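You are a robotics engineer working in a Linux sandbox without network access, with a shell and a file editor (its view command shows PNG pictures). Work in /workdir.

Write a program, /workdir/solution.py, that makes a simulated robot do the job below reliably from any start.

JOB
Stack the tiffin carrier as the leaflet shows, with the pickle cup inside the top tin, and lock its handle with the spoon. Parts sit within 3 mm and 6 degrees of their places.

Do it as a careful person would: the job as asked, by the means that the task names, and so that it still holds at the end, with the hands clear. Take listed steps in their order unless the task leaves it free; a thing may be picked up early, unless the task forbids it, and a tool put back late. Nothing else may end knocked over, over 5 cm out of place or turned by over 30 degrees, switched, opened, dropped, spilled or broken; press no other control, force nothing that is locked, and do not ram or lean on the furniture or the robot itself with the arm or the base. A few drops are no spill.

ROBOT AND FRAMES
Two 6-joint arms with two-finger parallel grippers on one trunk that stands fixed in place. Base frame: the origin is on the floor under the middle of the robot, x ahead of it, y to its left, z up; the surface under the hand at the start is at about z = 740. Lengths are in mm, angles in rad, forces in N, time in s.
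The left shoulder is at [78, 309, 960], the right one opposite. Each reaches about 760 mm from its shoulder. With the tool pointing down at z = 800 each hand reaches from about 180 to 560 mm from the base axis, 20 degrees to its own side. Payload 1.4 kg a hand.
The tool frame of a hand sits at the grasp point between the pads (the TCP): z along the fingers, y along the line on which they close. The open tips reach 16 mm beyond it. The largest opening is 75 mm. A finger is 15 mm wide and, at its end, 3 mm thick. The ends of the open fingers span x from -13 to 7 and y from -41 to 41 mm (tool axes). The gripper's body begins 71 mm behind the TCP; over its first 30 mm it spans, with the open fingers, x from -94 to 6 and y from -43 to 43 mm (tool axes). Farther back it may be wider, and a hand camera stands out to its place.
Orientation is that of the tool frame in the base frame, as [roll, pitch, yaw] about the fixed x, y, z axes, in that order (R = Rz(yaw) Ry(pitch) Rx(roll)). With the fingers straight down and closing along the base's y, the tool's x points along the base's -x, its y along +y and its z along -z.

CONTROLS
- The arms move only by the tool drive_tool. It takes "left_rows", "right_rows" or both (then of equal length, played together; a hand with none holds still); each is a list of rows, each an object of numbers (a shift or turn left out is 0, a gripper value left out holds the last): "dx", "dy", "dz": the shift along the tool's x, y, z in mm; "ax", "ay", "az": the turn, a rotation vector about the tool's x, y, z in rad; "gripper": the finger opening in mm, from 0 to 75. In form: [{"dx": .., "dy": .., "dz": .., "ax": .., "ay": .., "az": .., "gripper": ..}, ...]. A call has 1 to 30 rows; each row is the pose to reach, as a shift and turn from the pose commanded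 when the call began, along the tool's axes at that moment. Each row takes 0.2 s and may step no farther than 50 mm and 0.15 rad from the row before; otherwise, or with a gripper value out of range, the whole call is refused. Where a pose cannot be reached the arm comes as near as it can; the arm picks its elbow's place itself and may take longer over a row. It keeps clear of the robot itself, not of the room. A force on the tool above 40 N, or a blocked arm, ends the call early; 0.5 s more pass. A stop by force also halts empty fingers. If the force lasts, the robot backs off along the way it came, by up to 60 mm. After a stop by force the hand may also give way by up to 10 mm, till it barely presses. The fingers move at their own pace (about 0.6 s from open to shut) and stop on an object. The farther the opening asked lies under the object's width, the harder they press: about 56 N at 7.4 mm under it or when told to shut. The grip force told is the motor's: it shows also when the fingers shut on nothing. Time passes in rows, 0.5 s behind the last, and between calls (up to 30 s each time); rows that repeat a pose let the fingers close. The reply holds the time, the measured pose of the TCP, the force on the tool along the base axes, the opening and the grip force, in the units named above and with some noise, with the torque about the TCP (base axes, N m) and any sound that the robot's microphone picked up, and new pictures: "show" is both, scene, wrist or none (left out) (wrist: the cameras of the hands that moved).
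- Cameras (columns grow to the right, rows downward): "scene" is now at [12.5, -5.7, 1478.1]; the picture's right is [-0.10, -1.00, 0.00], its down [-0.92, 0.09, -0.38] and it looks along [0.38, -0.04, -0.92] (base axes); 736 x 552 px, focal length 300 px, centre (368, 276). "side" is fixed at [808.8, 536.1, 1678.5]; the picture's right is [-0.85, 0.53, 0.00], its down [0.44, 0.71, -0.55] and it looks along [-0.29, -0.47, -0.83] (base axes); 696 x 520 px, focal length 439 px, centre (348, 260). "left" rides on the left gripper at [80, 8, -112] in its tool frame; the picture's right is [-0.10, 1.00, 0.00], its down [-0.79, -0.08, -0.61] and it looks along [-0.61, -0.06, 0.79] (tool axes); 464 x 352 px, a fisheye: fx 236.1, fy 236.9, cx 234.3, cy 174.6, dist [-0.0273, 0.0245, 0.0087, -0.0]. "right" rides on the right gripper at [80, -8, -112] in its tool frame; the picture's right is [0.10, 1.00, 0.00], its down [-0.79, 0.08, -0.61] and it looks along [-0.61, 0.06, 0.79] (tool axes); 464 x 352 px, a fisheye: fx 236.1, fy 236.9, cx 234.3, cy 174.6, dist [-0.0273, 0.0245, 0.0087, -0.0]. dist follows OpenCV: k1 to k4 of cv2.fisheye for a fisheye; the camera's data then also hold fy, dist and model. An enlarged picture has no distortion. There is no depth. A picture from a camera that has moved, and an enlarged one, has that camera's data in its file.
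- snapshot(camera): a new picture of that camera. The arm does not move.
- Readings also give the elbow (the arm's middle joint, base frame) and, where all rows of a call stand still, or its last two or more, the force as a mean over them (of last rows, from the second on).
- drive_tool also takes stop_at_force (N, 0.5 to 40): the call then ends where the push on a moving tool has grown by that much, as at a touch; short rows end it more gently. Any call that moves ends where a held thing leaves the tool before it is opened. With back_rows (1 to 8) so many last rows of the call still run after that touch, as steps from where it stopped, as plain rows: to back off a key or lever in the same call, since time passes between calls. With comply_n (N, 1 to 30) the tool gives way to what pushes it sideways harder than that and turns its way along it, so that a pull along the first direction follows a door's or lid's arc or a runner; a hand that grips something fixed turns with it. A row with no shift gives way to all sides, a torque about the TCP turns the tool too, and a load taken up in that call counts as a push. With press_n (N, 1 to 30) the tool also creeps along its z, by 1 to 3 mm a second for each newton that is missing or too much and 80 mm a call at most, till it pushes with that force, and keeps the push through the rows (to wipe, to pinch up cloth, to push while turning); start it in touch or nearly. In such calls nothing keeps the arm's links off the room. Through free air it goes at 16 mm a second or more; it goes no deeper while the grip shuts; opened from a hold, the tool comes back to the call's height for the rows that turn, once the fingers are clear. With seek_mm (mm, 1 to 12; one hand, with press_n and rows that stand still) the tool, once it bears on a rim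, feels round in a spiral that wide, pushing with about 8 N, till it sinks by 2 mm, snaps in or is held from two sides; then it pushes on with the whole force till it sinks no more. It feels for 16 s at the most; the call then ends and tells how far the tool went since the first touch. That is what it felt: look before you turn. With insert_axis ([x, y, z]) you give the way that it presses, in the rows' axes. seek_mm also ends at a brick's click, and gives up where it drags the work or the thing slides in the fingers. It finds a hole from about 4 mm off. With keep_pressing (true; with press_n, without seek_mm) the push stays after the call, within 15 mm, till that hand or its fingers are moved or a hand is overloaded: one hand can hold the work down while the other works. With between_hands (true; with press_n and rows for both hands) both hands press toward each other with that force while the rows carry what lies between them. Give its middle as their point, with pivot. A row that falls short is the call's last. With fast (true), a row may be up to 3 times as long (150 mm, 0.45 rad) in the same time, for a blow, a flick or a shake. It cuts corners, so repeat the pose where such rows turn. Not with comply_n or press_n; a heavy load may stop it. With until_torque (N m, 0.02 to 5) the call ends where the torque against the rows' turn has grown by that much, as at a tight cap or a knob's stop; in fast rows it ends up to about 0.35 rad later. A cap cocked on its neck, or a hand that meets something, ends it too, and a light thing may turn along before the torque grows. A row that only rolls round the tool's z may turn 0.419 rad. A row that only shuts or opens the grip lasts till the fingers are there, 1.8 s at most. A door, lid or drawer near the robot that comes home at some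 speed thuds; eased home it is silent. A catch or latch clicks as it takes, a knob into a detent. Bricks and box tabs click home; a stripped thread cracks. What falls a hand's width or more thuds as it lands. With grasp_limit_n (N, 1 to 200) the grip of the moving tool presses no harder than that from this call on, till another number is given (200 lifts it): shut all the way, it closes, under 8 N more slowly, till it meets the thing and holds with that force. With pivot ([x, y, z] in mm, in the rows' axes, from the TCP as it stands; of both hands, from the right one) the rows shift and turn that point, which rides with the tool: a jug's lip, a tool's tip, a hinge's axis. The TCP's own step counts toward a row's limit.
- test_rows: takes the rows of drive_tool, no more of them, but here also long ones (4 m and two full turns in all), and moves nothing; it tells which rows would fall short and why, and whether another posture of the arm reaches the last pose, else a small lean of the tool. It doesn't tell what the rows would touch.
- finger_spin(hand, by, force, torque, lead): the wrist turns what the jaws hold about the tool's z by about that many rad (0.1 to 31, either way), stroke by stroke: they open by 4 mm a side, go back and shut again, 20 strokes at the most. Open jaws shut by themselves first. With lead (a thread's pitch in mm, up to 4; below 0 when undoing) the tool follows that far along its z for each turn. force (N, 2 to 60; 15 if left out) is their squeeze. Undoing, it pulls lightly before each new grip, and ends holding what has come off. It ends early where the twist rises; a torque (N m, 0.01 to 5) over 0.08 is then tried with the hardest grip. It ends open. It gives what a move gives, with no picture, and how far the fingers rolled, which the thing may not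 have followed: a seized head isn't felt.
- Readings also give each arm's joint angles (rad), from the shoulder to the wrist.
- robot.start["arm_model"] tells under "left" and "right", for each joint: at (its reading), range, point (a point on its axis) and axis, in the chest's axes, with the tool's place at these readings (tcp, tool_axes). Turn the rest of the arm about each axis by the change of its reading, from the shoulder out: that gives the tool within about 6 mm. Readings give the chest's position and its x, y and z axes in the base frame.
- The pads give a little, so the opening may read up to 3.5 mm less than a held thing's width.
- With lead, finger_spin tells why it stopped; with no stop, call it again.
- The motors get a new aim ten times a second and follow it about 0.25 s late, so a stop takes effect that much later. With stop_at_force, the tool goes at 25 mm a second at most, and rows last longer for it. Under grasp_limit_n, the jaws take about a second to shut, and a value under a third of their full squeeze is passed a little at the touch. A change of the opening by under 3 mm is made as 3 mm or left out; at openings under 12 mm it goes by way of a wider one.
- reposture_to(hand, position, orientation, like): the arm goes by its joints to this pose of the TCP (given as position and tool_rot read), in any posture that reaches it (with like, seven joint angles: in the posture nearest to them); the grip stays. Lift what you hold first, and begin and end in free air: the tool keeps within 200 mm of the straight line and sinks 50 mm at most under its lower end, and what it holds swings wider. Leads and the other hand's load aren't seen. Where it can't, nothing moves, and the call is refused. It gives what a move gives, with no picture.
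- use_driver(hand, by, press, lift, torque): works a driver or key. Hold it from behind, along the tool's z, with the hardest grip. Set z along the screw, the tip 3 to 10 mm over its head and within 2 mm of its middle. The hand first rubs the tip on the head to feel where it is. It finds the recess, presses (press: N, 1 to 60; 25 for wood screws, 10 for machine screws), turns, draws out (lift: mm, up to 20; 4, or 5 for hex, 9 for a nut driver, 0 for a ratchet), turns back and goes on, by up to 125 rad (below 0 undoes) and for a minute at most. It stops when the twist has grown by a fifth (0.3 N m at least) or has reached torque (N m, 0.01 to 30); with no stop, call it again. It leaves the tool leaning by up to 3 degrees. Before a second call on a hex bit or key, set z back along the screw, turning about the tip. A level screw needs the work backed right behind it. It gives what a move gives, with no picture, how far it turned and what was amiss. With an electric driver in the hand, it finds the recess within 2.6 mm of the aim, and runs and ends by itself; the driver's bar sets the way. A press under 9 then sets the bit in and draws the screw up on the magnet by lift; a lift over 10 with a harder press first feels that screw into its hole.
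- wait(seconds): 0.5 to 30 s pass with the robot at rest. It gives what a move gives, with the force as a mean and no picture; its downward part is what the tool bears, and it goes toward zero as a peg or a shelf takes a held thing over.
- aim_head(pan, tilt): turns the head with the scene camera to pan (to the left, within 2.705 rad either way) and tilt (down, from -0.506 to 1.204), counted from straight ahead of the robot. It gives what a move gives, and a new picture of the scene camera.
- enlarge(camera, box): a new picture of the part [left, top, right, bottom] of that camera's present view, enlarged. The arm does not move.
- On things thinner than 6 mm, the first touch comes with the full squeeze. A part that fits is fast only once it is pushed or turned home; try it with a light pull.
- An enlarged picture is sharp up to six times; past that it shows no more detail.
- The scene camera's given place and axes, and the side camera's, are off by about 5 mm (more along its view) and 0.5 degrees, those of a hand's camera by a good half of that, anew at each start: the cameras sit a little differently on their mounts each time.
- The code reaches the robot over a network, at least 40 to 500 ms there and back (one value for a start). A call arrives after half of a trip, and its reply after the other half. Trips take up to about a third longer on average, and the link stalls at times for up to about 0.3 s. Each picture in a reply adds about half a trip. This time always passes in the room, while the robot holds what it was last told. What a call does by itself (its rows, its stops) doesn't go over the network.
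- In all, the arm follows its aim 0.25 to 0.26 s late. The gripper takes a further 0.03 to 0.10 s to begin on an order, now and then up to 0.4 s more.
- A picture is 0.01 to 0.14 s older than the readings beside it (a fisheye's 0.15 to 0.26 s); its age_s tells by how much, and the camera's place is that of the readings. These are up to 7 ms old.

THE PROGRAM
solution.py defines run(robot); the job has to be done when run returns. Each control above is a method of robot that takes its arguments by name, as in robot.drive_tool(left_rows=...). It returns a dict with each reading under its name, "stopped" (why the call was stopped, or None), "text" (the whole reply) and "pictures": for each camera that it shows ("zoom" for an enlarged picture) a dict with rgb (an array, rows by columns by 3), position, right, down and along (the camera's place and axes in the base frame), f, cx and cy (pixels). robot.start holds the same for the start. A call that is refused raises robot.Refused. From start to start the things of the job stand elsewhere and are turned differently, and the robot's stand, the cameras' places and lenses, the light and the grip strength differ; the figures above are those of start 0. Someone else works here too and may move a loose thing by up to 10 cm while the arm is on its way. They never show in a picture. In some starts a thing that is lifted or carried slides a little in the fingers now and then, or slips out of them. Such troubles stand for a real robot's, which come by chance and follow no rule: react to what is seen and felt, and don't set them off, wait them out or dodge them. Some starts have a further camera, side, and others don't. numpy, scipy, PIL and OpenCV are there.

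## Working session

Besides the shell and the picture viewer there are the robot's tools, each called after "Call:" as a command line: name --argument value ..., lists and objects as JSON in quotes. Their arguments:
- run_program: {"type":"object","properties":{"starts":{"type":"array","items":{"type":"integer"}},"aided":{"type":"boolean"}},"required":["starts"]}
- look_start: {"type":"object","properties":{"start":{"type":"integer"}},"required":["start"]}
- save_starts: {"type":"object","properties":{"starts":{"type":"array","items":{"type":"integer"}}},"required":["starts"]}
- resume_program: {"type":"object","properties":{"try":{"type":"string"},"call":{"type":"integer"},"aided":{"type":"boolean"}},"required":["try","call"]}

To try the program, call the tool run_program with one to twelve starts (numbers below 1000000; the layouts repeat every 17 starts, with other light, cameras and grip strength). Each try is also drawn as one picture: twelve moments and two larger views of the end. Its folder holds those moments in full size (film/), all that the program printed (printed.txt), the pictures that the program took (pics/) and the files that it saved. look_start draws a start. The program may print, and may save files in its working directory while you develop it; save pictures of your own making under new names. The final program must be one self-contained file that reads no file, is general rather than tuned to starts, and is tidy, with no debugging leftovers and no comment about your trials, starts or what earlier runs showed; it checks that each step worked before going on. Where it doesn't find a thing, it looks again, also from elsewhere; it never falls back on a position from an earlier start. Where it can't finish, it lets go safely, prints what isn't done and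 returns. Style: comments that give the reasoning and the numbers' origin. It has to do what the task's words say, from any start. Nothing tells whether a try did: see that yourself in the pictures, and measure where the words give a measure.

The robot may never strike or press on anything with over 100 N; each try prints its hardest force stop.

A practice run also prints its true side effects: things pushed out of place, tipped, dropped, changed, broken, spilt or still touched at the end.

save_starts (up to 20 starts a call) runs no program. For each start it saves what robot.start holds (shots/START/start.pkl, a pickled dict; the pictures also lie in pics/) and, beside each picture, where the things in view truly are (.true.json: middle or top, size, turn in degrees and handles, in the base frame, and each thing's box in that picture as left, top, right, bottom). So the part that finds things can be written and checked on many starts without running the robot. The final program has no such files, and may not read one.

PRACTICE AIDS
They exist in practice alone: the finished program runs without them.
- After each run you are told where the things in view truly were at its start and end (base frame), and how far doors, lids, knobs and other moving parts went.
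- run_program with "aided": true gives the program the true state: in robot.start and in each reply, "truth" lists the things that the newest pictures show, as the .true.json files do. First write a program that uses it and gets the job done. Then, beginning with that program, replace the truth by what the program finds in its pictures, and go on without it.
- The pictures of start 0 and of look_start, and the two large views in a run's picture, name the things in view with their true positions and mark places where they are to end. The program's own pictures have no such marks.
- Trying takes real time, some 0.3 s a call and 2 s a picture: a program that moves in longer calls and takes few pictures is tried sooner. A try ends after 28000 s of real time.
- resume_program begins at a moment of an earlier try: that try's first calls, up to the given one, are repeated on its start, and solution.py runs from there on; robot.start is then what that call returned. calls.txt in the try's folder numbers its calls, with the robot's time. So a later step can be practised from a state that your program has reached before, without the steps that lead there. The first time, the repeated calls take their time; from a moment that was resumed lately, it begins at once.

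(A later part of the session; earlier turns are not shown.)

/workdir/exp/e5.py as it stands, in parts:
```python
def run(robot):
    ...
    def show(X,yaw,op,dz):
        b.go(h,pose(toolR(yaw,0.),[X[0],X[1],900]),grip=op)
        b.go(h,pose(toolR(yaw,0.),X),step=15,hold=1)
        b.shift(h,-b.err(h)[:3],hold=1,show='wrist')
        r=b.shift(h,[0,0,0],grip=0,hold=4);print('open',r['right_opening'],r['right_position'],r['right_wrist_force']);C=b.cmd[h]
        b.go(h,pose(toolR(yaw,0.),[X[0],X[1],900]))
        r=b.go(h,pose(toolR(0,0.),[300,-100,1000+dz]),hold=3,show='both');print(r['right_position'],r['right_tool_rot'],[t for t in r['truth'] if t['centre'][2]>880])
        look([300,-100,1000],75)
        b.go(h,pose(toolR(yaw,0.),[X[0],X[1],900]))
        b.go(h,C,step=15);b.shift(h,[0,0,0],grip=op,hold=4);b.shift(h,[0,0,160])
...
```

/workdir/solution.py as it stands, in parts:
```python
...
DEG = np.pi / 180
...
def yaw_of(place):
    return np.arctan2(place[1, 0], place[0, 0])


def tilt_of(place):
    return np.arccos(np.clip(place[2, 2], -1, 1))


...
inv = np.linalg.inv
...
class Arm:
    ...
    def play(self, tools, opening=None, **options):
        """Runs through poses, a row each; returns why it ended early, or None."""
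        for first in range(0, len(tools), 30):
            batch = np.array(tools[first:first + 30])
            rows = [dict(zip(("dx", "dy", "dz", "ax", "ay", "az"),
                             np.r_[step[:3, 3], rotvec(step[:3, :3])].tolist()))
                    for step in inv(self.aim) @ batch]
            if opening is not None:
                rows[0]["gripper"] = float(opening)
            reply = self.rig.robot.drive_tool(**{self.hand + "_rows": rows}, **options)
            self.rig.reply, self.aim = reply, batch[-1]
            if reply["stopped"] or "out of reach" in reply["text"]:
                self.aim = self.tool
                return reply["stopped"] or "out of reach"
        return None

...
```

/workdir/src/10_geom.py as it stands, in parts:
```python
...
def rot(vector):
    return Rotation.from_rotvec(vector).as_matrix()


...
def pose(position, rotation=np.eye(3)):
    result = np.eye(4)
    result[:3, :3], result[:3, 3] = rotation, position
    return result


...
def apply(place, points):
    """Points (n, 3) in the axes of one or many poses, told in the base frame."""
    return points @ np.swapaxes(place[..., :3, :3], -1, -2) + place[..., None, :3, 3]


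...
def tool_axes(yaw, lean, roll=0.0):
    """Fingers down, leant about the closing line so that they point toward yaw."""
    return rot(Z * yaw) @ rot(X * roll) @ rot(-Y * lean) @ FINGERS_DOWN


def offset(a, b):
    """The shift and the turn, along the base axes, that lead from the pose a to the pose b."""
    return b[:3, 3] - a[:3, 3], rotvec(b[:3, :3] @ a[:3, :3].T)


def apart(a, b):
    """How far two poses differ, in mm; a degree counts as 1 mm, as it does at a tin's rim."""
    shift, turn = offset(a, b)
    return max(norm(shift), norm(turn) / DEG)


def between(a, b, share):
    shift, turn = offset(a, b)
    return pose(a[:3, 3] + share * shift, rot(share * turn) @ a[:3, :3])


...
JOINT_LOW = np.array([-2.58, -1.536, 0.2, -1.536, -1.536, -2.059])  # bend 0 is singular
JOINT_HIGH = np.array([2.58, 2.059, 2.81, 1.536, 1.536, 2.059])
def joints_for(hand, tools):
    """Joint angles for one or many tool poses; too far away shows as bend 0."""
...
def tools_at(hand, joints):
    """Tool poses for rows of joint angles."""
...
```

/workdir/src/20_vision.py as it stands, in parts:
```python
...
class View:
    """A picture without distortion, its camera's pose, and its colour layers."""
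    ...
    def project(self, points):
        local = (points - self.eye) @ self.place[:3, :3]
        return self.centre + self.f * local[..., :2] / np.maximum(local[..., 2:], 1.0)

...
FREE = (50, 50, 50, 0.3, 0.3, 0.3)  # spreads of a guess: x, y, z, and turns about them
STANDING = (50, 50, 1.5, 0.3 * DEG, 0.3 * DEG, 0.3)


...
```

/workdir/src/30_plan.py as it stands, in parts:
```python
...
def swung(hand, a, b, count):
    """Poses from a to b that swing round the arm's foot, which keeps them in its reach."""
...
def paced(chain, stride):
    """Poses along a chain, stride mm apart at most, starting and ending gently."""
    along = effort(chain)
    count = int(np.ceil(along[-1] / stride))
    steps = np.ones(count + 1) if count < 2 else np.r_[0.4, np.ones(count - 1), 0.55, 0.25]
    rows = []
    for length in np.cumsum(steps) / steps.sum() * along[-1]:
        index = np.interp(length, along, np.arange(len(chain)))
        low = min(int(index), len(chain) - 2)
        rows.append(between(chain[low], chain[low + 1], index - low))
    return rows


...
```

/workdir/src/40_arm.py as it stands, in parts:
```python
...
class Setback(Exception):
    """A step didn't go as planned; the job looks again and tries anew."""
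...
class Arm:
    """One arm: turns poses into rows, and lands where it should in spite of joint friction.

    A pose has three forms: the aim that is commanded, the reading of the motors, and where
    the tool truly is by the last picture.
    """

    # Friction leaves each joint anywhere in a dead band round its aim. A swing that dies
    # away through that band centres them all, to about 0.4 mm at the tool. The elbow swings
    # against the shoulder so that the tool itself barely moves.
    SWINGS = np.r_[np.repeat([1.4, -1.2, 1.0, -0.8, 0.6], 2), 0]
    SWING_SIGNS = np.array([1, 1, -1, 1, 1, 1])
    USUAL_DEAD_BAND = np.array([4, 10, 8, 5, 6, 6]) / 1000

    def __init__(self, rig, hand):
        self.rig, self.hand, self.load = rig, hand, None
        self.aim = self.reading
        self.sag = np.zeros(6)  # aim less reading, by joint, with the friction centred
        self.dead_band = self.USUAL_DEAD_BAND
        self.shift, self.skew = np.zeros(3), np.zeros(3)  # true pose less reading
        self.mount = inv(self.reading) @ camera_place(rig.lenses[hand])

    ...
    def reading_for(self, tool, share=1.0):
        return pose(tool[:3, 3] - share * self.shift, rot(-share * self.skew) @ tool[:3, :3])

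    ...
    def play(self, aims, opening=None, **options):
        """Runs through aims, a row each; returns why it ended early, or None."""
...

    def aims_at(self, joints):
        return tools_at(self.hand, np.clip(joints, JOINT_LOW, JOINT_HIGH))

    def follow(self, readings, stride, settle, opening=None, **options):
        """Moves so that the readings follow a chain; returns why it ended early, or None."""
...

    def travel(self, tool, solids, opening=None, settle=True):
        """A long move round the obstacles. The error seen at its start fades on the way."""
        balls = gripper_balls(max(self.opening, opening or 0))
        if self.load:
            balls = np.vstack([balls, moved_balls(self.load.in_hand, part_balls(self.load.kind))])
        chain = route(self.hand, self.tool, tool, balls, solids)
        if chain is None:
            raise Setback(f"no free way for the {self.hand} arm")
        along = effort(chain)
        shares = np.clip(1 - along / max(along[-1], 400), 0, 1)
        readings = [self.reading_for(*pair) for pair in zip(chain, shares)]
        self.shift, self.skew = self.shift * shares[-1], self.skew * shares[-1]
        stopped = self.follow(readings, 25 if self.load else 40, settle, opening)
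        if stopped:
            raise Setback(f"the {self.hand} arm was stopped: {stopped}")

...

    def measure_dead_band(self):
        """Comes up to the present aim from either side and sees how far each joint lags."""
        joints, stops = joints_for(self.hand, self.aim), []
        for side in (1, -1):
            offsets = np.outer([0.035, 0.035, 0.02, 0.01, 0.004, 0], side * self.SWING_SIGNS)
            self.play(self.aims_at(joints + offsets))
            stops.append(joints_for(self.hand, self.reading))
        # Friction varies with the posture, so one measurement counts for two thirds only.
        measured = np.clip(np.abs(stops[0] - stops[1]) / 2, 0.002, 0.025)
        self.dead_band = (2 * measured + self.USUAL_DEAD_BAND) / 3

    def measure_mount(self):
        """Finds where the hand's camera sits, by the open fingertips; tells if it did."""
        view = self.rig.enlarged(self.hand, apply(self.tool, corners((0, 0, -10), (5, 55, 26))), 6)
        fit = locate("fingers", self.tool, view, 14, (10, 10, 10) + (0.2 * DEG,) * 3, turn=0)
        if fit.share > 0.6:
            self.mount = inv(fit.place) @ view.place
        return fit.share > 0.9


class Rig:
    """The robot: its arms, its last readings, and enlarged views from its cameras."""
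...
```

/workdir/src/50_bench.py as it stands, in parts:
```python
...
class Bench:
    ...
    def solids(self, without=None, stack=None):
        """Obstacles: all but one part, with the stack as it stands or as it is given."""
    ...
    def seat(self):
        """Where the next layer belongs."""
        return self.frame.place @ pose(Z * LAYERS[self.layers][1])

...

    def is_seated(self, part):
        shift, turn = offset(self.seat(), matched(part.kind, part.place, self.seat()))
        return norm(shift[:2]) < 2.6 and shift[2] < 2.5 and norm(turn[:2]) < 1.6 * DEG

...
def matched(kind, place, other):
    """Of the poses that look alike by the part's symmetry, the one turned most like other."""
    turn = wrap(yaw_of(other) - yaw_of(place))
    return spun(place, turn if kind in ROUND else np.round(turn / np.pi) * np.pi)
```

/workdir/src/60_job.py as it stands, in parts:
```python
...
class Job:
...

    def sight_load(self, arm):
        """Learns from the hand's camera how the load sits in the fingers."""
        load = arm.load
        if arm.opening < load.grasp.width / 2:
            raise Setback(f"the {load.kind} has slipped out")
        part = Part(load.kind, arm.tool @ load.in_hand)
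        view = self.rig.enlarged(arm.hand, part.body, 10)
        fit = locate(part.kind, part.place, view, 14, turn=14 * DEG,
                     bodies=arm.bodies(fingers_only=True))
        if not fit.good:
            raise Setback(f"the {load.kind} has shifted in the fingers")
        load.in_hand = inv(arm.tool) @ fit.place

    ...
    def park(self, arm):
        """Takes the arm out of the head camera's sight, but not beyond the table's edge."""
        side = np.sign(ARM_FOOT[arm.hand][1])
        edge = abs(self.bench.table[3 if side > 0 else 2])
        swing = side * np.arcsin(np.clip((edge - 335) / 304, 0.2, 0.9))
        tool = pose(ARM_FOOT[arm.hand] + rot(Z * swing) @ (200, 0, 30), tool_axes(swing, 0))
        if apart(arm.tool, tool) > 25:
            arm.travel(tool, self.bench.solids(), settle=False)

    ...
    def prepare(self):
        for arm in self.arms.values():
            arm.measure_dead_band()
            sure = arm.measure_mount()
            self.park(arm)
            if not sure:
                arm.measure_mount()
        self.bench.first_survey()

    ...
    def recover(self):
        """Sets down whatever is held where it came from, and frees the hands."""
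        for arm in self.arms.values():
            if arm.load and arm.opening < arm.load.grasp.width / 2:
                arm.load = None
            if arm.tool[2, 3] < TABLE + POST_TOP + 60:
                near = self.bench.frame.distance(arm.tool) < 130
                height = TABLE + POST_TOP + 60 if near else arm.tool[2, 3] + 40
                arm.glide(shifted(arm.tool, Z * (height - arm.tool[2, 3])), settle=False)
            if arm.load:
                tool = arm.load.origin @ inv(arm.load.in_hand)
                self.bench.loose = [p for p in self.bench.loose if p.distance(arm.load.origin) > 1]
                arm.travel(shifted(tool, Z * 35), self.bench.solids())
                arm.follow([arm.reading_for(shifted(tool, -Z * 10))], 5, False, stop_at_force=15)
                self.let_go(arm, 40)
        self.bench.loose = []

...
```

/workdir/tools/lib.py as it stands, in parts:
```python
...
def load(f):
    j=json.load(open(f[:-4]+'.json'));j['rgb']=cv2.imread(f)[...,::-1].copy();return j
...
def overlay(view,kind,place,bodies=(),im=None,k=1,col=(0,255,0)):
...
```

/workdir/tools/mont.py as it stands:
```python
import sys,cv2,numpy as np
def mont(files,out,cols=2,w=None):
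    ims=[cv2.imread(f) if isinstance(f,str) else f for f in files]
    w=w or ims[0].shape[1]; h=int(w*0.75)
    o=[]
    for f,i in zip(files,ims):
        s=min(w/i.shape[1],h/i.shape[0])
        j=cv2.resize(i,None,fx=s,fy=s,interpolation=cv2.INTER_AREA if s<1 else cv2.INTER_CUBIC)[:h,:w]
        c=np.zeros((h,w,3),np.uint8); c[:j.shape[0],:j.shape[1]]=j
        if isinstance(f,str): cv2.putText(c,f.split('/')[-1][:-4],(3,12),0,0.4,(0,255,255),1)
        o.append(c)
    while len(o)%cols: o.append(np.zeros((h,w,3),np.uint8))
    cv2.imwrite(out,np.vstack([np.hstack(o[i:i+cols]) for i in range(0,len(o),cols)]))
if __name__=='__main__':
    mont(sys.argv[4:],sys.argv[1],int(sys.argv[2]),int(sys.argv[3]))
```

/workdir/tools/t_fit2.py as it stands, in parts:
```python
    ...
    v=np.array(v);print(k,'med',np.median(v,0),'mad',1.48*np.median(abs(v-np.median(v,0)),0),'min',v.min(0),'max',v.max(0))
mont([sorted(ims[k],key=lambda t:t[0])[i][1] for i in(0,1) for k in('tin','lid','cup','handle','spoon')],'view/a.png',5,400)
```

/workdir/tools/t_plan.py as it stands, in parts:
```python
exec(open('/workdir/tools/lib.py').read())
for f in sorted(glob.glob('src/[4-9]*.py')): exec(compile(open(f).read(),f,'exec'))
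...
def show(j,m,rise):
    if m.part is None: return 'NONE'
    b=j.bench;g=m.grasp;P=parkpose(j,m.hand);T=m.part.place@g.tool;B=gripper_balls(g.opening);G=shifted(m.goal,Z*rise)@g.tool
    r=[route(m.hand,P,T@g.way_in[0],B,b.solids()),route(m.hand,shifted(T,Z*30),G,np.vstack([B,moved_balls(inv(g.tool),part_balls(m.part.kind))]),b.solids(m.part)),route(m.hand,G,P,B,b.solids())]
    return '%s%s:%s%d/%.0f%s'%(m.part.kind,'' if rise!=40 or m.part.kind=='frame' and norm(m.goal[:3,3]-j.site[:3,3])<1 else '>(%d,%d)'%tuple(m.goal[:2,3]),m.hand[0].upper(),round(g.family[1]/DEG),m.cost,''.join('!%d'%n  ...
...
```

```bash
cd /workdir && python3 - <<'EOF'
p='/workdir/src/20_vision.py';s=open(p).read()
s=s.replace('''STANDING = (50, 50, 1.5, 0.3 * DEG, 0.3 * DEG, 0.3)
''','''UNLEVELLED = (50, 50, 20, 0.6 * DEG, 0.6 * DEG, 0.3)
STANDING = (50, 50, 0.2, 0.01 * DEG, 0.01 * DEG, 0.3)
STILL = (2, 2, 0.01, 0.001 * DEG, 0.001 * DEG, 2 * DEG)
''')
open(p,'w').write(s)
EOF
mkdir -p dev && cat > dev/hooks.py <<'EOF'


# DEV HOOKS
import pickle, time, traceback, sys
np.set_printoptions(precision=1, suppress=True, linewidth=200)
LOG = []
class Proxy:
    n = 0; t = 0.0; last = None
    def __init__(s, r): s.r = r; s.start = r.start; s.Refused = r.Refused
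    def __getattr__(s, k):
        f = getattr(s.r, k)
        def g(**a):
            out = f(**a); Proxy.n += 1; Proxy.last = out
            if out.get('time'): Proxy.t = out['time']
            if k == 'drive_tool':
                h = 'left' if 'left_rows' in a else 'right'
                Proxy.F = np.array(out[h + '_wrist_force'])
                snd = [l for l in out['text'].split('\n') if 'sound' in l.lower() or 'heard' in l.lower()]
                if out['stopped'] or snd or 'out of reach' in out['text']: print('   !!', Proxy.n, out['stopped'], snd, out['text'][:200].replace('\n', ' '))
            return out
        return g
Proxy.F = np.zeros(3)
_locate = locate
def locate(kind, guess, view, *a, **k):
    fit = _locate(kind, guess, view, *a, **k)
    who = sys._getframe(1).f_code.co_name
    LOG.append(dict(n=Proxy.n, who=who, kind=kind, guess=guess, cam=view.place, a=a, k=k, fit=fit.place, share=fit.share, truth=(Proxy.last or {}).get('truth')))
    d, r = offset(guess, fit.place)
    print('  %3d %-11s %-6s sh %.2f/%.2f at %s tilt %.1f yaw %.0f d %s r %s F %s' % (Proxy.n, who, kind, fit.share, fit.seen, fit.place[:3, 3], tilt_of(fit.place) / DEG, yaw_of(fit.place) / DEG, d, r / DEG, np.rint(Proxy.F).astype(int)))
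    return fit
def after(cls, name, f):
    o = getattr(cls, name)
    def g(*a, **k):
        r = o(*a, **k); f(r, *a, **k); return r
    setattr(cls, name, g)
def before(cls, name, f):
    o = getattr(cls, name)
    def g(*a, **k):
        f(*a, **k); return o(*a, **k)
    setattr(cls, name, g)
before(Job, 'take', lambda s, m, *a, **k: print('TAKE', Proxy.n, 't=%.0f' % Proxy.t, m.part.kind, m.hand, m.part.place[:3, 3], '->', m.goal[:3, 3], 'lean %.0f cost %.1f' % (m.grasp.family[1] / DEG, m.cost), m.grasp.family[0]))
after(Arm, 'grip', lambda r, s, o, **k: print('   grip', Proxy.n, o, '->', s.opening, 'shift', s.shift, 'skew', s.skew / DEG, 'sag', s.sag * 1000, 'F', Proxy.F))
after(Arm, 'seen_at', lambda r, s, t: LOG.append(dict(n=Proxy.n, who='seen', hand=s.hand, reading=s.reading, tool=t, load=s.load and s.load.kind)))
after(Job, 'sight_load', lambda r, s, arm: print('     in hand off', *[v * k for v, k in zip(offset(inv(arm.load.grasp.tool), arm.load.in_hand), (1, 1 / DEG))]))
after(Bench, 'is_seated', lambda r, s, p: print('SEATED?', Proxy.n, r, s.layers, p.kind, *[v * k for v, k in zip(offset(s.seat(), matched(p.kind, p.place, s.seat())), (1, 1 / DEG))]))
_run = run
def run(robot):
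    try: _run(Proxy(robot))
    except Exception: traceback.print_exc(file=sys.stdout)
    pickle.dump(LOG, open('log.pkl', 'wb'))
    print('END calls', Proxy.n, 't=%.0f' % Proxy.t, 'cpu %.0f' % time.process_time())
EOF
cat > mk.sh <<'EOF'
#!/bin/bash
# mk.sh [extra dev files]: solution.py = src + dev hooks (+extras); mk.sh final: src only
cd /workdir
if [ "$1" = final ]; then cat src/*.py > solution.py; else cat src/*.py dev/hooks.py "$@" > solution.py; fi
python3 -c "import solution"
EOF
chmod +x mk.sh && ./mk.sh && printf 'runs\nshots\npics\nview\nstart0\n__pycache__\n' > .gitignore && git add -A >/dev/null 2>&1 && git commit -qm "first job"
```

```text
(no output)
```

Call:
run_program --starts '[12]' --aided true

```text
start 12: the program ran to its end; ended at 749 s after 432 calls; force stops 0; side effects: none; picture: runs/011_start12/film.png
truly, at the start (base frame, mm): tiffin frame middle [429.0, 139.0, 829.0], turned -138.0 degrees; tiffin tin middle [440.0, 395.0, 764.0], turned -100.0 degrees; tin lid middle [276.0, 513.0, 750.0], turned -131.0 degrees; tiffin tin middle [621.0, 35.0, 764.0], turned -163.0 degrees; tin lid middle [283.0, -151.0, 750.0], turned -150.0 degrees; tiffin tin middle [457.0, 602.0, 764.0], turned -140.0 degrees; tin lid middle [529.0, -197.0, 750.0], turned -171.0 degrees; pickle cup middle [263.0, 370.0, 752.0], turned -13.0 degrees; carrying handle middle [281.0, 167.0, 763.0], turned -87.0 degrees; locking spoon middle [202.0, 190.0, 761.0], turned -98.0 degrees; spoon rest middle [203.0, 195.0, 752.0], turned -98.0 degrees
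truly, at the end (base frame, mm): tiffin frame middle [352.0, -2.0, 829.0], turned -102.0 degrees; tiffin tin middle [353.0, -3.0, 769.0], turned 78.0 degrees; tin lid middle [276.0, 513.0, 750.0], turned -131.0 degrees; tiffin tin middle [621.0, 22.0, 764.0], turned -167.0 degrees; tin lid middle [283.0, -151.0, 750.0], turned -150.0 degrees; tiffin tin middle [457.0, 602.0, 764.0], turned -140.0 degrees; tin lid middle [529.0, -197.0, 750.0], turned -171.0 degrees; pickle cup middle [263.0, 370.0, 752.0], turned -13.0 degrees; carrying handle middle [281.0, 167.0, 763.0], turned -87.0 degrees; locking spoon middle [202.0, 190.0, 761.0], turned -98.0 degrees; spoon rest middle [203.0, 195.0, 752.0], turned -98.0 degrees
 407 examine     handle sh 0.93/0.93 at [285.9 169.4 740. ] tilt 0.0 yaw 93 d [ 0.9 -0.6  0. ] r [-0.   0.  -2.2] F [ 2  0 -1]
  408 examine     cup    sh 0.96/0.96 at [267.5 372.7 740. ] tilt 0.0 yaw 0 d [ 0.5 -1.3  0. ] r [ 0. -0.  0.] F [ 2  0 -1]
  409 examine     spoon  sh 0.76/0.76 at [206.9 192.5 760. ] tilt 0.0 yaw -98 d [-0.1  1.5  0. ] r [ 0.  -0.  -0.8] F [ 2  0 -1]
  410 examine     tin    sh 0.50/0.50 at [337.3   2.1 776.3] tilt 6.3 yaw 76 d [-20.    1.8 -13.2] r [-2.   6.  -0.7] F [ 2  0 -1]
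TAKE 410 t=702 tin right [625.2  25.9 740.1] -> [357.4   0.4 789.5] lean 50 cost 3.9 (np.float64(1.9198621771937625), 1)
  412 sight_part  tin    sh 0.98/0.98 at [620.5  20.1 734.4] tilt 0.7 yaw 17 d [-4.7 -5.8 -5.7] r [-0.4  0.6  4.2] F [-3 -1  0]
  414 sight_part  tin    sh 0.85/0.82 at [625.7  25.7 740.9] tilt 0.3 yaw 14 d [ 0.5 -0.2  0.8] r [ 0.2 -0.3  1. ] F [-4 -2  1]
  416 sight_part  tin    sh 0.87/0.84 at [625.4  26.  740.9] tilt 0.1 yaw 13 d [0.2 0.1 0.8] r [ 0.1 -0.   0.2] F [ 6  2 -2]
  418 sight_part  tin    sh 0.60/0.50 at [621.1  19.1 740. ] tilt 0.1 yaw 16 d [-4.1 -6.8 -0.1] r [-0.   0.1  3.8] F [-4 -1  1]
  420 sight_part  tin    sh 0.52/0.42 at [614.3  19.9 740.1] tilt 1.0 yaw 8 d [-10.9  -6.    0. ] r [-0.8  0.5 -4.7] F [ 6  2 -1]
Trying again: the tin isn't where it was
  424 examine     frame  sh 0.76/0.60 at [357.4   0.4 740. ] tilt 0.0 yaw 77 d [ 0. -0. -0.] r [ 0. -0. -0.] F [ 2  1 -1]
  425 examine     lid    sh 1.00/1.00 at [ 287.8 -147.8  739.9] tilt 0.0 yaw -0 d [-3.2  0.2 -0.1] r [ 0.  0. -0.] F [ 2  1 -1]
  426 examine     lid    sh 1.00/1.00 at [280.5 516.1 740.1] tilt 0.0 yaw 0 d [-1.5 -1.9  0.1] r [ 0. -0.  0.] F [ 2  1 -1]
  427 examine     tin    sh 0.92/0.92 at [461.2 605.6 740. ] tilt 0.0 yaw 40 d [-0.8  0.6  0. ] r [-0.  -0.  39.9] F [ 2  1 -1]
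  428 examine     tin    sh 0.96/0.96 at [625.2  25.  740.1] tilt 0.0 yaw 13 d [-1.8 -1.   0.1] r [ 0.  -0.  12.5] F [ 2  1 -1]
  429 examine     handle sh 0.37/0.22 at [ 180.7 -440.1  740. ] tilt 0.0 yaw 90 d [0.7 1.9 0. ] r [-0. -0.  0.] F [ 2  1 -1]
  430 examine     handle sh 0.91/0.91 at [285.9 169.4 740. ] tilt 0.0 yaw 93 d [ 0.9 -0.6  0. ] r [-0.   0.  -2.2] F [ 2  1 -1]
  431 examine     cup    sh 0.96/0.96 at [267.5 372.7 740. ] tilt 0.0 yaw 0 d [ 0.5 -1.3  0. ] r [ 0. -0.  0.] F [ 2  1 -1]
  432 examine     spoon  sh 0.76/0.76 at [206.9 192.5 760. ] tilt 0.0 yaw -98 d [-0.1  1.5  0. ] r [ 0.  -0.  -0.8] F [ 2  1 -1]
Not done: too many tries
END calls 432 t=742 cpu 85
```

```bash
cd /workdir; cat >> tools/lib.py <<'EOF'
def logs(run):
    d=glob.glob('runs/%s*'%run)[0];return d,pickle.load(open(d+'/log.pkl','rb'))
def logview(d,e): return View(load('%s/pics/%03d_zoom.png'%(d,e['n'])),e['cam'])
def hid(e,P): return [apply(P,b) for b in e['k'].get('riders',())]+list(e['k'].get('bodies',()))
EOF
cat > tools/show.py <<'EOF'
# show.py RUN cols width n n n ... : overlays of logged fits -> view/a.png
exec(open('/workdir/tools/lib.py').read())
d,L=logs(sys.argv[1]);ims=[]
for n in map(int,sys.argv[4:]):
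    im=None
    for e in L:
        if e['n']==n and 'fit' in e:
            v=logview(d,e);B=hid(e,e['fit']);im=overlay(v,e['kind'],e['fit'],B,im=im,col=(0,255,255))
            for b in B: cv2.polylines(im,[cv2.convexHull(np.clip(v.project(b),-9999,9999).astype(np.int32))],True,(200,120,60),1)
    if im is None: im=cv2.imread(glob.glob('%s/pics/%03d_*.png'%(d,n))[0])
    cv2.putText(im,str(n),(4,22),0,.8,(0,255,0),2);ims.append(im)
mont(ims,'view/a.png',int(sys.argv[2]),int(sys.argv[3]))
EOF
sed -n '1,2p;17,200p' runs/011_start12/printed.txt | grep -v 'examine' | head -64 | cut -c1-150
```

```text
    7 measure_mount fingers sh 0.99/0.99 at [ 272.4  192.7 1017.9] tilt 179.4 yaw 179 d [-1.7  2.1  0.8] r [ 0.  0. -0.] F [-5  2 -3]
   11 measure_mount fingers sh 0.97/0.97 at [273.4 -10.5 974.6] tilt 179.3 yaw 180 d [0.9 0.3 2.9] r [ 0.  0. -0.] F [-1 -1  0]
TAKE 29 t=17 frame left [434.4 142.3 740. ] -> [350.  -0. 740.] lean 20 cost 0.3 -1
   31 sight_part  frame  sh 0.81/0.81 at [431.5 133.1 742.3] tilt 1.1 yaw 45 d [-2.9 -9.2  2.3] r [-1.1  0.   2.8] F [-4  0 -2]
   33 sight_part  frame  sh 0.78/0.78 at [434.4 141.5 740.5] tilt 0.3 yaw 42 d [-0.  -0.8  0.5] r [-0.2 -0.2  0.5] F [-1  0 -1]
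   35 sight_part  frame  sh 0.75/0.75 at [434.7 142.1 740.7] tilt 0.1 yaw 42 d [ 0.4 -0.2  0.7] r [ 0.   0.1 -0.1] F [ 2  2 -1]
   37 sight_part  frame  sh 0.78/0.78 at [434.5 142.  740.1] tilt 0.1 yaw 42 d [ 0.2 -0.3  0.1] r [-0.1 -0.1 -0.2] F [ 3 -1  0]
   39 sight_part  frame  sh 0.76/0.76 at [434.2 142.9 740.1] tilt 0.0 yaw 42 d [-0.2  0.5  0.1] r [0.  0.  0.1] F [2 0 0]
   grip 40 0 -> 2.5 shift [ 6.8  3.7 -2.1] skew [ 1.3  0.1 -3. ] sag [-1.1 -0.8 -5.1  3.9 -0.2 -0.1] F [-1.1  0.5 -0.7]
   42 sight_load  frame  sh 0.76/0.66 at [429.5 144.4 764.5] tilt 0.9 yaw 43 d [ 1.4 -0.1  0.5] r [ 0.3 -0.3  0.8] F [-1  0 -4]
     in hand off [-1.2  0.9 -0.2] [-0.6  0.  -0.6]
   44 sight_load  frame  sh 0.79/0.68 at [344.2   7.9 764.1] tilt 1.3 yaw 85 d [ 0.4 -0.3 -1. ] r [-0.5 -0.3 -0.6] F [ 0  0 -2]
     in hand off [-1.3  0.7  0.9] [ 0.  -0.3 -0.2]
   45 watch       frame  sh 0.91/0.71 at [343.4  15.4 761. ] tilt 2.9 yaw 84 d [-0.8  7.5 -3.1] r [ 1.7  0.2 -1.2] F [ 0  0 -2]
   47 watch       frame  sh 0.94/0.73 at [347.7   3.  748.5] tilt 0.4 yaw 86 d [-0.5 -0.5 -0.4] r [ 0.1 -0.  -0.1] F [ 2 -3 -2]
   49 watch       frame  sh 0.95/0.73 at [348.   -0.6 750.5] tilt 0.3 yaw 86 d [0.2 0.  0.6] r [-0.   0.1 -0.1] F [-1  2 -2]
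   grip 51 24 -> 23.6 shift [ 3.8  4.  -2.3] skew [ 2.3  0.3 -2.7] sag [ -0.5  -5.7 -14.7 -12.2  -3.8   5.3] F [ 0.8 -1.4  1.1]
SEATED? 57 False 0 tin [-27.6   2.1  17.6] [  0.5  -0.2 -87.7]
TAKE 57 t=84 tin right [322.6   1.4 761.2] -> [ 402. -274.  740.] lean 0 cost 6.7 (np.float64(0.8726646259971648), -1)
   60 sight_part  tin    sh 0.73/0.73 at [337.1 -10.9 715.6] tilt 3.4 yaw -11 d [ 14.5 -12.3 -45.5] r [-0.3  3.9 -7.8] F [1 2 0]
Trying again: the tin isn't where it was
SEATED? 75 False 0 tin [-27.5   2.1  17.6] [  0.5  -0.2 -87.8]
TAKE 75 t=109 tin right [322.6   1.4 761.2] -> [ 402. -274.  740.] lean 0 cost 6.7 (np.float64(0.8726646259971648), -1)
   78 sight_part  tin    sh 0.74/0.74 at [337.3 -10.9 715.2] tilt 3.5 yaw -11 d [ 14.7 -12.3 -46. ] r [-0.3  3.9 -7.4] F [-2 -1 -1]
Trying again: the tin isn't where it was
SEATED? 93 False 0 tin [-27.6   2.4  17.5] [-0.2 -0.6 89.4]
TAKE 93 t=139 tin right [322.7   1.4 761.1] -> [ 402. -274.  740.] lean 10 cost 6.6 (np.float64(0.8726646259971648), -1)
   96 sight_part  tin    sh 0.66/0.66 at [337.8  -9.1 715.8] tilt 3.2 yaw 173 d [ 15.1 -10.5 -45.3] r [ 0.4  3.7 -3. ] F [-1  0  0]
Trying again: the tin isn't where it was
SEATED? 111 False 0 tin [-27.4   2.4  17.5] [-0.2 -0.5 89.4]
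TAKE 111 t=169 tin right [322.7   1.4 761.1] -> [ 402. -274.  740.] lean 10 cost 6.6 (np.float64(0.8726646259971648), -1)
  114 sight_part  tin    sh 0.68/0.68 at [338.2  -9.3 715.6] tilt 3.2 yaw 169 d [ 15.5 -10.8 -45.4] r [ 0.3  3.7 -7. ] F [0 0 0]
Trying again: the tin isn't where it was
TAKE 129 t=198 tin left [444.  397.6 740. ] -> [350.3  -1.2 743.5] lean 40 cost 2.8 (np.float64(1.3962634015954636), -1)
  131 sight_part  tin    sh 0.98/0.98 at [446.7 398.8 742.5] tilt 2.7 yaw 82 d [2.8 1.2 2.4] r [ 0.2 -2.7  2. ] F [ 2  1 -1]
  133 sight_part  tin    sh 0.94/0.89 at [443.9 398.8 740.7] tilt 0.2 yaw 79 d [-0.1  1.2  0.7] r [ 0.2 -0.  -0.4] F [ 1  0 -1]
  135 sight_part  tin    sh 0.73/0.62 at [443.8 397.6 740.4] tilt 0.1 yaw 79 d [-0.2 -0.   0.4] r [ 0.  -0.1 -1.2] F [ 2 -1  0]
  137 sight_part  tin    sh 0.73/0.62 at [444.  397.3 739.8] tilt 0.2 yaw 80 d [ 0.  -0.4 -0.2] r [-0.2 -0.  -0.1] F [ 0 -1 -1]
   grip 138 0 -> 3.1 shift [ 1.8 -1.2 -0.7] skew [-0.2  2.8 -0.3] sag [ 1.6 -2.1 -0.4  3.1 -0.  -3.4] F [-0.1 -0.3  0.8]
  140 sight_load  tin    sh 0.66/0.50 at [438.8 396.3 764.6] tilt 1.1 yaw 76 d [ 0.9 -0.5 -1. ] r [ 0.4 -0.3 -3.5] F [ 0  0 -3]
     in hand off [ 0.8 -1.   0.7] [ 2.3 -0.6  2.6]
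  143 sight_load  tin    sh 0.79/0.59 at [350.5   2.1 943.1] tilt 0.6 yaw -93 d [ 0.1  0.  -0.1] r [-0.  -0.1  0.1] F [ 0  0 -1]
     in hand off [ 0.9 -0.9  0.7] [ 2.2 -0.6  2.6]
  144 watch       tin    sh 0.98/0.88 at [359.6   9.7 939.2] tilt 2.8 yaw -92 d [ 9.1  7.6 -3.9] r [ 1.5 -1.6  0.5] F [ 0  0 -1]
  146 watch       tin    sh 0.98/0.88 at [350.3  -0.3 919.8] tilt 0.2 yaw -96 d [ 0.2 -0.2 -0.5] r [-0.   0.  -0.1] F [ 0  0 -1]
  148 watch       tin    sh 0.97/0.87 at [350.1  -0.2 921.3] tilt 0.3 yaw -95 d [ 0.5 -0.1 -0.1] r [ 0.  -0.1  0.2] F [-3  2 -3]
  150 watch       tin    sh 0.98/0.88 at [350.7  -2.1 923.2] tilt 0.3 yaw -95 d [-0.   0.2  0.2] r [ 0.   0.1 -0.1] F [ 0  0 -1]
  152 watch       tin    sh 0.98/0.88 at [349.2  -0.3 922.4] tilt 0.1 yaw -95 d [-0.4 -0.2 -0.1] r [-0.   0.  -0.1] F [-1  1 -3]
  154 watch       tin    sh 0.98/0.88 at [350.9  -1.  908.7] tilt 0.2 yaw -95 d [-0.1 -0.1  0.2] r [ 0.1 -0.   0.1] F [-4  2 -2]
  156 watch       tin    sh 0.97/0.87 at [351.1  -1.  905.9] tilt 0.1 yaw -95 d [ 0.1 -0.  -0.5] r [-0.   0.1 -0.1] F [ 6 -2 -1]
  158 watch       tin    sh 0.97/0.88 at [349.7  -0.1 893.2] tilt 0.2 yaw -95 d [ 0.4  0.5 -0.2] r [ 0.  -0.1  0.2] F [ 2 -1 -1]
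  160 watch       tin    sh 0.98/0.88 at [350.   -0.5 868.6] tilt 0.0 yaw -95 d [-0.1 -0.1  0.6] r [-0.1  0.  -0. ] F [ 1 -1  1]
  162 watch       tin    sh 0.98/0.88 at [350.7  -1.2 866.5] tilt 0.2 yaw -96 d [-0.1 -0.4 -0.3] r [-0.   0.  -0.2] F [ 2 -2  0]
  164 watch       tin    sh 0.98/0.88 at [350.4   0.  868.3] tilt 0.1 yaw -96 d [-0.9 -0.6  0.4] r [ 0.   0.1 -0. ] F [ 3 -2  0]
  166 watch       tin    sh 0.92/0.82 at [352.3  -0.3 822.7] tilt 0.2 yaw -96 d [1.  0.7 0. ] r [-0. -0. -0.] F [ 0  0 -1]
  168 watch       tin    sh 0.92/0.81 at [352.    0.9 822. ] tilt 0.1 yaw -98 d [ 0.6  0.1 -0.2] r [ 0.1 -0.1  0.2] F [ 1 -1 -1]
  170 watch       tin    sh 0.90/0.80 at [353.6   1.3 777.2] tilt 0.1 yaw -98 d [ 0.9  0.9 -0.3] r [-0.1  0.2  0.1] F [ 0  0 -1]
  172 watch       tin    sh 0.87/0.76 at [354.2   1.4 752.4] tilt 0.3 yaw -99 d [ 0.1 -0.4  0.4] r [-0.3  0.3  0. ] F [-3  2 -2]
  174 watch       tin    sh 0.87/0.76 at [355.9   0.5 751.3] tilt 0.1 yaw -100 d [ 0.7  0.2 -1.1] r [ 0.  -0.2 -0.1] F [-1  1 -1]
  176 watch       tin    sh 0.88/0.77 at [356.6   0.5 752.3] tilt 0.2 yaw -101 d [-1.  -0.4  0.7] r [-0.1  0.1 -0. ] F [ 1 -1 -1]
   grip 178 22 -> 22.0 shift [10.   7.2 -3.7] skew [ 1.1 -1.2  0.5] sag [ -0.7  -4.4  -5.5   1.6 -10.6   3.9] F [-2.8  1.3  0.3]
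SEATED? 197 True 0 tin [ 0.1 -1.  -0.5] [0.1 0.3 1.1]
SEATED? 198 True 1 lid [ 0.9 -1.3 -4. ] [ 0.2 -0.   0. ]
TAKE 199 t=329 tin right [625.4  38.4 740. ] -> [357.3   0.4 789.5] lean 50 cost 4.6 (np.float64(1.7453292519943295), 1)
```

```bash
cd /workdir && python3 - <<'EOF'
p='/workdir/src/40_arm.py';s=open(p).read()
a=s.index('    # Friction leaves each joint');b=s.index('    def __init__(self, rig, hand)')
s=s[:a]+s[b:]
s=s.replace('''        self.sag = np.zeros(6)  # aim less reading, by joint, with the friction centred
        self.dead_band = self.USUAL_DEAD_BAND
''','''        # Friction makes each joint trail its aim by a dead band, on the side from which it
        # came. These are typical widths; they are learnt anew whenever a joint turns back.
        self.dead_band, self.way = np.array([4, 9, 7, 5, 5, 5]) / 1000, np.zeros(6)
''')
a=s.index('    def aims_at');b=s.index('    def travel')
s=s[:a]+'''    def follow(self, readings, stride, opening=None, **options):
        """Moves so that the readings follow a chain; returns why it ended early, or None."""
        joints = joints_for(self.hand, np.array([self.reading, *readings]))
        sag = joints_for(self.hand, self.aim) - joints[0] - self.way * self.dead_band
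        ways = [self.way]
        for change in np.diff(joints, axis=0) * len(readings):
            ways.append(np.where(np.abs(change) > 0.0005, np.sign(change), ways[-1]))
        aims = np.clip(joints[1:] + sag + self.dead_band * ways[1:], JOINT_LOW, JOINT_HIGH)
        rows = paced(np.array([self.aim, *tools_at(self.hand, aims)]), stride)
        stopped = self.play(rows + rows[-1:], opening, **options)  # the last row lets it arrive
        if not stopped and np.abs(joints[-1] - joints[0]).max() < 0.12:
            short = (joints[-1] - joints_for(self.hand, self.reading)) * ways[-1]
            self.dead_band = np.clip(self.dead_band + 0.35 * np.clip(short, -0.006, 0.004)
                                     * (ways[-1] * self.way < 0), 0.001, 0.025)
        self.way = np.zeros(6) if stopped else ways[-1]
        return stopped

    def glide(self, tool, stride=10, trims=3):
        """A straight move of the true tool, trimmed till the readings have arrived."""
        goal = self.reading_for(tool)
        for _ in range(1 + trims):
            if apart(self.reading, goal) < 0.4:
                break
            chain = [between(self.reading, goal, share) for share in np.linspace(0.08, 1, 12)]
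            stopped = self.follow(chain, stride)
            if stopped:
                raise Setback(f"the {self.hand} arm was stopped: {stopped}")

'''+s[b:]
s=s.replace("def travel(self, tool, solids, opening=None, settle=True):","def travel(self, tool, solids, opening=None):").replace("25 if self.load else 40, settle, opening)","25 if self.load else 40, opening)")
a=s.index('    def measure_dead_band');b=s.index('    def measure_mount')
s=s[:a]+s[b:]
open(p,'w').write(s)
p='/workdir/src/30_plan.py';s=open(p).read()
s=s.replace("steps = np.ones(count + 1) if count < 2 else","steps = np.ones(1) if count < 2 else")
open(p,'w').write(s)
p='/workdir/src/60_job.py';s=open(p).read()
s=s.replace("            arm.measure_dead_band()\n","").replace("self.bench.solids(), settle=False)","self.bench.solids())").replace("settle=False","trims=0").replace("5, False, stop_at","5, stop_at")
open(p,'w').write(s)
EOF
cat > exp/e8.py <<'EOF'
def _run(robot):
    rig=Rig(robot);arm=rig.arms['right'];rng=np.random.default_rng(0);E=[]
    T=pose([380,-180,960],tool_axes(.6,.4));arm.follow(swung('right',arm.reading,T,20),40)
    o=arm.follow
    def f(ch,*a,**k):
        r=o(ch,*a,**k);E[-1].append(round(apart(arm.reading,ch[-1]),1).item());J.append((joints_for('right',ch[-1]),joints_for('right',arm.aim),joints_for('right',arm.reading),arm.way.copy(),arm.dead_band.copy()));return r
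    arm.follow=f;J=[]
    for i in range(14):
        s=[20,3,1.5][i%3];T=pose(T[:3,3]+rng.normal(size=3)*s*.6,rot(rng.normal(size=3)*DEG*min(s,4)*.3)@T[:3,:3]);E.append([]);arm.glide(T)
    a=arm.reading;rig.reply=robot.wait(seconds=4);print('creep',offset(a,arm.reading)[0])
    print(E,arm.dead_band*1000);pickle.dump(J,open('J.pkl','wb'))
EOF
./mk.sh exp/e8.py
```

```text
(no output)
```

Call:
run_program --starts '[12,20,26]' --aided true

```text
start 12: the program ran to its end; ended at 79 s after 59 calls; force stops 0; side effects: none; picture: runs/012_start12/film.png
truly, at the start (base frame, mm): tiffin frame middle [429.0, 139.0, 829.0], turned -138.0 degrees; tiffin tin middle [440.0, 395.0, 764.0], turned -100.0 degrees; tin lid middle [276.0, 513.0, 750.0], turned -131.0 degrees; tiffin tin middle [621.0, 35.0, 764.0], turned -163.0 degrees; tin lid middle [283.0, -151.0, 750.0], turned -150.0 degrees; tiffin tin middle [457.0, 602.0, 764.0], turned -140.0 degrees; tin lid middle [529.0, -197.0, 750.0], turned -171.0 degrees; pickle cup middle [263.0, 370.0, 752.0], turned -13.0 degrees; carrying handle middle [281.0, 167.0, 763.0], turned -87.0 degrees; locking spoon middle [202.0, 190.0, 761.0], turned -98.0 degrees; spoon rest middle [203.0, 195.0, 752.0], turned -98.0 degrees
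truly, at the end (base frame, mm): tiffin frame middle [429.0, 139.0, 829.0], turned -138.0 degrees; tiffin tin middle [440.0, 395.0, 764.0], turned -100.0 degrees; tin lid middle [276.0, 513.0, 750.0], turned -131.0 degrees; tiffin tin middle [621.0, 35.0, 764.0], turned -163.0 degrees; tin lid middle [283.0, -151.0, 750.0], turned -150.0 degrees; tiffin tin middle [457.0, 602.0, 764.0], turned -140.0 degrees; tin lid middle [529.0, -197.0, 750.0], turned -171.0 degrees; pickle cup middle [263.0, 370.0, 752.0], turned -13.0 degrees; carrying handle middle [281.0, 167.0, 763.0], turned -87.0 degrees; locking spoon middle [202.0, 190.0, 761.0], turned -98.0 degrees; spoon rest middle [203.0, 195.0, 752.0], turned -98.0 degrees
creep [0.2 0.1 0.1]
[[0.8, 2.4, 0.8, 1.7], [1.0, 0.4, 1.5, 1.4], [0.9, 0.2], [2.2, 0.6, 0.5, 0.7], [0.8, 1.4, 0.8, 0.7], [3.5, 0.9, 0.8, 1.2], [2.7, 1.9, 0.8, 0.4], [3.3, 0.9, 1.3, 0.5], [1.9, 1.0, 2.2, 1.0], [1.3, 1.6, 1.2, 1.6], [0.8, 0.4, 0.7, 0.7], [1.1, 0.9, 0.5, 1.2], [1.9, 0.8, 2.1, 1.2], [0.4, 1.1, 0.8, 0.8]] [2.  8.7 7.1 3.5 3.6 2.7]
END calls 59 t=79 cpu 1

start 20: the program ran to its end; ended at 73 s after 61 calls; force stops 0; side effects: none; picture: runs/012_start20/film.png
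truly, at the start (base frame, mm): tiffin frame middle [517.0, 80.0, 829.0], turned 7.0 degrees; tiffin tin middle [523.0, 293.0, 764.0], turned -115.0 degrees; tin lid middle [345.0, 227.0, 750.0], turned 165.0 degrees; tiffin tin middle [655.0, -92.0, 764.0], turned 170.0 degrees; tin lid middle [423.0, -92.0, 750.0], turned 45.0 degrees; tiffin tin middle [466.0, 494.0, 764.0], turned 69.0 degrees; tin lid middle [422.0, -283.0, 750.0], turned 75.0 degrees; pickle cup middle [293.0, 452.0, 752.0], turned -162.0 degrees; carrying handle middle [335.0, 70.0, 763.0], turned -90.0 degrees; locking spoon middle [244.0, 38.0, 761.0], turned -95.0 degrees; spoon rest middle [245.0, 43.0, 752.0], turned -95.0 degrees
truly, at the end (base frame, mm): tiffin frame middle [517.0, 80.0, 829.0], turned 7.0 degrees; tiffin tin middle [523.0, 293.0, 764.0], turned -115.0 degrees; tin lid middle [345.0, 227.0, 750.0], turned 165.0 degrees; tiffin tin middle [655.0, -92.0, 764.0], turned 170.0 degrees; tin lid middle [423.0, -92.0, 750.0], turned 45.0 degrees; tiffin tin middle [466.0, 494.0, 764.0], turned 69.0 degrees; tin lid middle [422.0, -283.0, 750.0], turned 75.0 degrees; pickle cup middle [293.0, 452.0, 752.0], turned -162.0 degrees; carrying handle middle [335.0, 70.0, 763.0], turned -90.0 degrees; locking spoon middle [244.0, 38.0, 761.0], turned -95.0 degrees; spoon rest middle [245.0, 43.0, 752.0], turned -95.0 degrees
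creep [0. 0. 0.]
[[2.0, 1.5, 1.4, 2.4], [1.6, 0.4, 1.6, 0.3], [1.0, 2.3, 1.3, 1.4], [1.3, 0.4, 1.8, 1.3], [2.4, 1.6, 1.9, 2.4], [1.8, 1.1, 2.0, 1.4], [2.1, 0.9, 0.8, 2.0], [0.7, 1.3, 1.5, 0.5], [1.7, 1.1, 1.8, 0.4], [1.7, 0.8, 0.9, 1.0], [2.0, 0.7, 1.3, 0.6], [0.8, 0.8, 1.8, 1.1], [2.0, 0.4, 2.0, 1.2], [1.3, 1.4, 1.4, 0.8]] [1.8 7.8 4.6 2.5 1.3 3.1]
END calls 61 t=73 cpu 1

start 26: the program ran to its end; ended at 78 s after 60 calls; force stops 0; side effects: none; picture: runs/012_start26/film.png
truly, at the start (base frame, mm): tiffin frame middle [399.0, 119.0, 829.0], turned -96.0 degrees; tiffin tin middle [462.0, 293.0, 764.0], turned -53.0 degrees; tin lid middle [234.0, 314.0, 750.0], turned 11.0 degrees; tiffin tin middle [645.0, 57.0, 764.0], turned -18.0 degrees; tin lid middle [341.0, -62.0, 750.0], turned -128.0 degrees; tiffin tin middle [416.0, 520.0, 764.0], turned -148.0 degrees; tin lid middle [633.0, -159.0, 750.0], turned 180.0 degrees; pickle cup middle [253.0, 439.0, 752.0], turned 28.0 degrees; carrying handle middle [281.0, 127.0, 763.0], turned -90.0 degrees; locking spoon middle [209.0, 99.0, 761.0], turned -94.0 degrees; spoon rest middle [210.0, 104.0, 752.0], turned -94.0 degrees; leaflet middle [686.0, 453.0, 873.0], turned -93.0 degrees
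truly, at the end (base frame, mm): tiffin frame middle [399.0, 119.0, 829.0], turned -96.0 degrees; tiffin tin middle [462.0, 293.0, 764.0], turned -53.0 degrees; tin lid middle [234.0, 314.0, 750.0], turned 11.0 degrees; tiffin tin middle [645.0, 57.0, 764.0], turned -18.0 degrees; tin lid middle [341.0, -62.0, 750.0], turned -128.0 degrees; tiffin tin middle [416.0, 520.0, 764.0], turned -148.0 degrees; tin lid middle [633.0, -159.0, 750.0], turned 180.0 degrees; pickle cup middle [253.0, 439.0, 752.0], turned 28.0 degrees; carrying handle middle [281.0, 127.0, 763.0], turned -90.0 degrees; locking spoon middle [209.0, 99.0, 761.0], turned -94.0 degrees; spoon rest middle [210.0, 104.0, 752.0], turned -94.0 degrees; leaflet middle [686.0, 453.0, 873.0], turned -93.0 degrees
creep [0.  0.  0.1]
[[1.0, 1.7, 0.8, 3.7], [1.2, 1.0, 2.9, 0.6], [2.0, 1.1, 2.1, 1.3], [2.3, 2.1, 1.5, 1.1], [2.3, 0.8, 1.0, 0.9], [1.8, 2.8, 1.2, 1.9], [1.7, 1.1, 3.0, 2.8], [1.1, 0.6, 0.7, 0.7], [1.9, 2.1, 0.4], [4.6, 1.2, 1.7, 4.5], [2.8, 0.6, 0.9, 0.9], [1.8, 1.6, 1.9, 1.8], [2.2, 1.0, 0.7, 1.3], [3.0, 3.8, 1.8, 2.3]] [3.6 6.2 7.3 5.5 6.3 2. ]
END calls 60 t=78 cpu 1
```

```bash
cd /workdir; ls -l --time-style=full-iso runs/012*/printed.txt; python3 - <<'EOF'
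import pickle,numpy as np
np.set_printoptions(precision=1,suppress=True,linewidth=190,formatter={'float':lambda x:'%5.1f'%x})
J=np.array(pickle.load(open('runs/012_start12/J.pkl','rb')))
for i in range(1,min(len(J),24)): print('want',(J[i,0]-J[i-1,2])[:4]*1e3,'err',(J[i,0]-J[i,2])[:4]*1e3,'lead',(J[i,1]-J[i,2])[:4]*1e3)
EOF
```

```text
-rw-r--r-- 1 agent agent 369 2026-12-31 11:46:30.933565565 +0000 runs/012_start12/printed.txt
-rw-r--r-- 1 agent agent 376 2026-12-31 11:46:28.574543462 +0000 runs/012_start20/printed.txt
-rw-r--r-- 1 agent agent 374 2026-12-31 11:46:31.017438985 +0000 runs/012_start26/printed.txt
want [  3.4  -6.2  10.6 -10.4] err [ -1.2  -0.5   7.1  -2.2] lead [  3.0 -16.8  18.0 -10.4]
want [ -1.2  -0.5   7.1  -2.2] err [  2.8   4.5  -5.5   4.7] lead [ -1.3 -12.3  12.5  -5.7]
want [  2.8   4.5  -5.5   4.7] err [ -1.6   0.0  -4.8   1.6] lead [  2.2   5.7  -4.9   3.3]
want [ 12.6   8.5  -8.7  -6.0] err [  1.4  -3.8   1.5  -1.4] lead [  3.6   2.0  -3.4  -6.6]
want [  1.4  -3.8   1.5  -1.4] err [ -1.3  -0.3  -0.6  -0.4] lead [  2.3 -16.4  11.4  -6.9]
want [ -1.3  -0.3  -0.6  -0.4] err [  1.7   2.6   1.6  -1.0] lead [ -0.0 -13.8  -2.0  -7.9]
want [  1.7   2.6   1.6  -1.0] err [ -0.6   1.1  -2.3   7.6] lead [  2.2   5.5   9.6  -0.3]
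want [  4.9  -8.2  12.5  -0.3] err [  2.3  -0.6   1.9  -1.3] lead [  4.5 -14.1  11.5  -1.6]
want [  2.3  -0.6   1.9  -1.3] err [  0.3   0.6  -0.6  -0.3] lead [  4.8 -13.5  10.9  -1.9]
want [ 19.1  14.7  -3.8 -35.8] err [ -1.9  -0.1  -2.2  -5.3] lead [  2.9   5.8  -3.6  -7.2]
want [ -1.9  -0.1  -2.2  -5.3] err [  0.5  -1.5   0.1  -1.2] lead [  0.9   4.3  -3.5  -8.4]
want [  0.5  -1.5   0.1  -1.2] err [  0.3  -0.2   0.8   1.0] lead [  1.2 -15.3  -2.7  -7.4]
want [  0.3  -0.2   0.8   1.0] err [ -0.7   3.5  -2.8   1.0] lead [  0.5 -11.8   8.4   3.0]
want [  6.0   8.8  -3.1  -5.1] err [  2.5  -0.9  -1.8   2.6] lead [  5.1   6.8  -5.3  -4.6]
want [  2.5  -0.9  -1.8   2.6] err [ -2.9   3.3  -0.3  -2.4] lead [  2.3  -8.7  -5.6   1.4]
want [ -2.9   3.3  -0.3  -2.4] err [  0.9  -0.8   0.2   3.1] lead [ -0.7   7.0  -5.4  -2.2]
want [  0.9  -0.8   0.2   3.1] err [ -2.2  -1.1   1.5   1.2] lead [  0.3 -10.0  -3.9   3.5]
want [ -4.4  -4.4   5.7   0.5] err [  0.2   3.6 -10.7   0.8] lead [ -1.5  -6.4  -1.4   4.3]
want [  0.2   3.6 -10.7   0.8] err [ -0.3  -2.7   1.0  -3.0] lead [ -1.8   7.5  -9.3   1.3]
want [ -0.3  -2.7   1.0  -3.0] err [  0.7  -1.0  -0.1   3.2] lead [ -1.1  -8.3  -1.2  -0.9]
want [  0.7  -1.0  -0.1   3.2] err [ -0.3   2.3   0.2  -4.5] lead [  0.7  -6.0  -1.0  -2.2]
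want [ -9.5 -60.5  38.0 -12.9] err [ -1.5  -6.2   8.6   0.9] lead [ -2.9 -12.2   7.6  -3.3]
want [ -1.5  -6.2   8.6   0.9] err [  0.7  -2.3   6.2  -0.8] lead [ -2.2 -14.5  13.8  -2.1]
```

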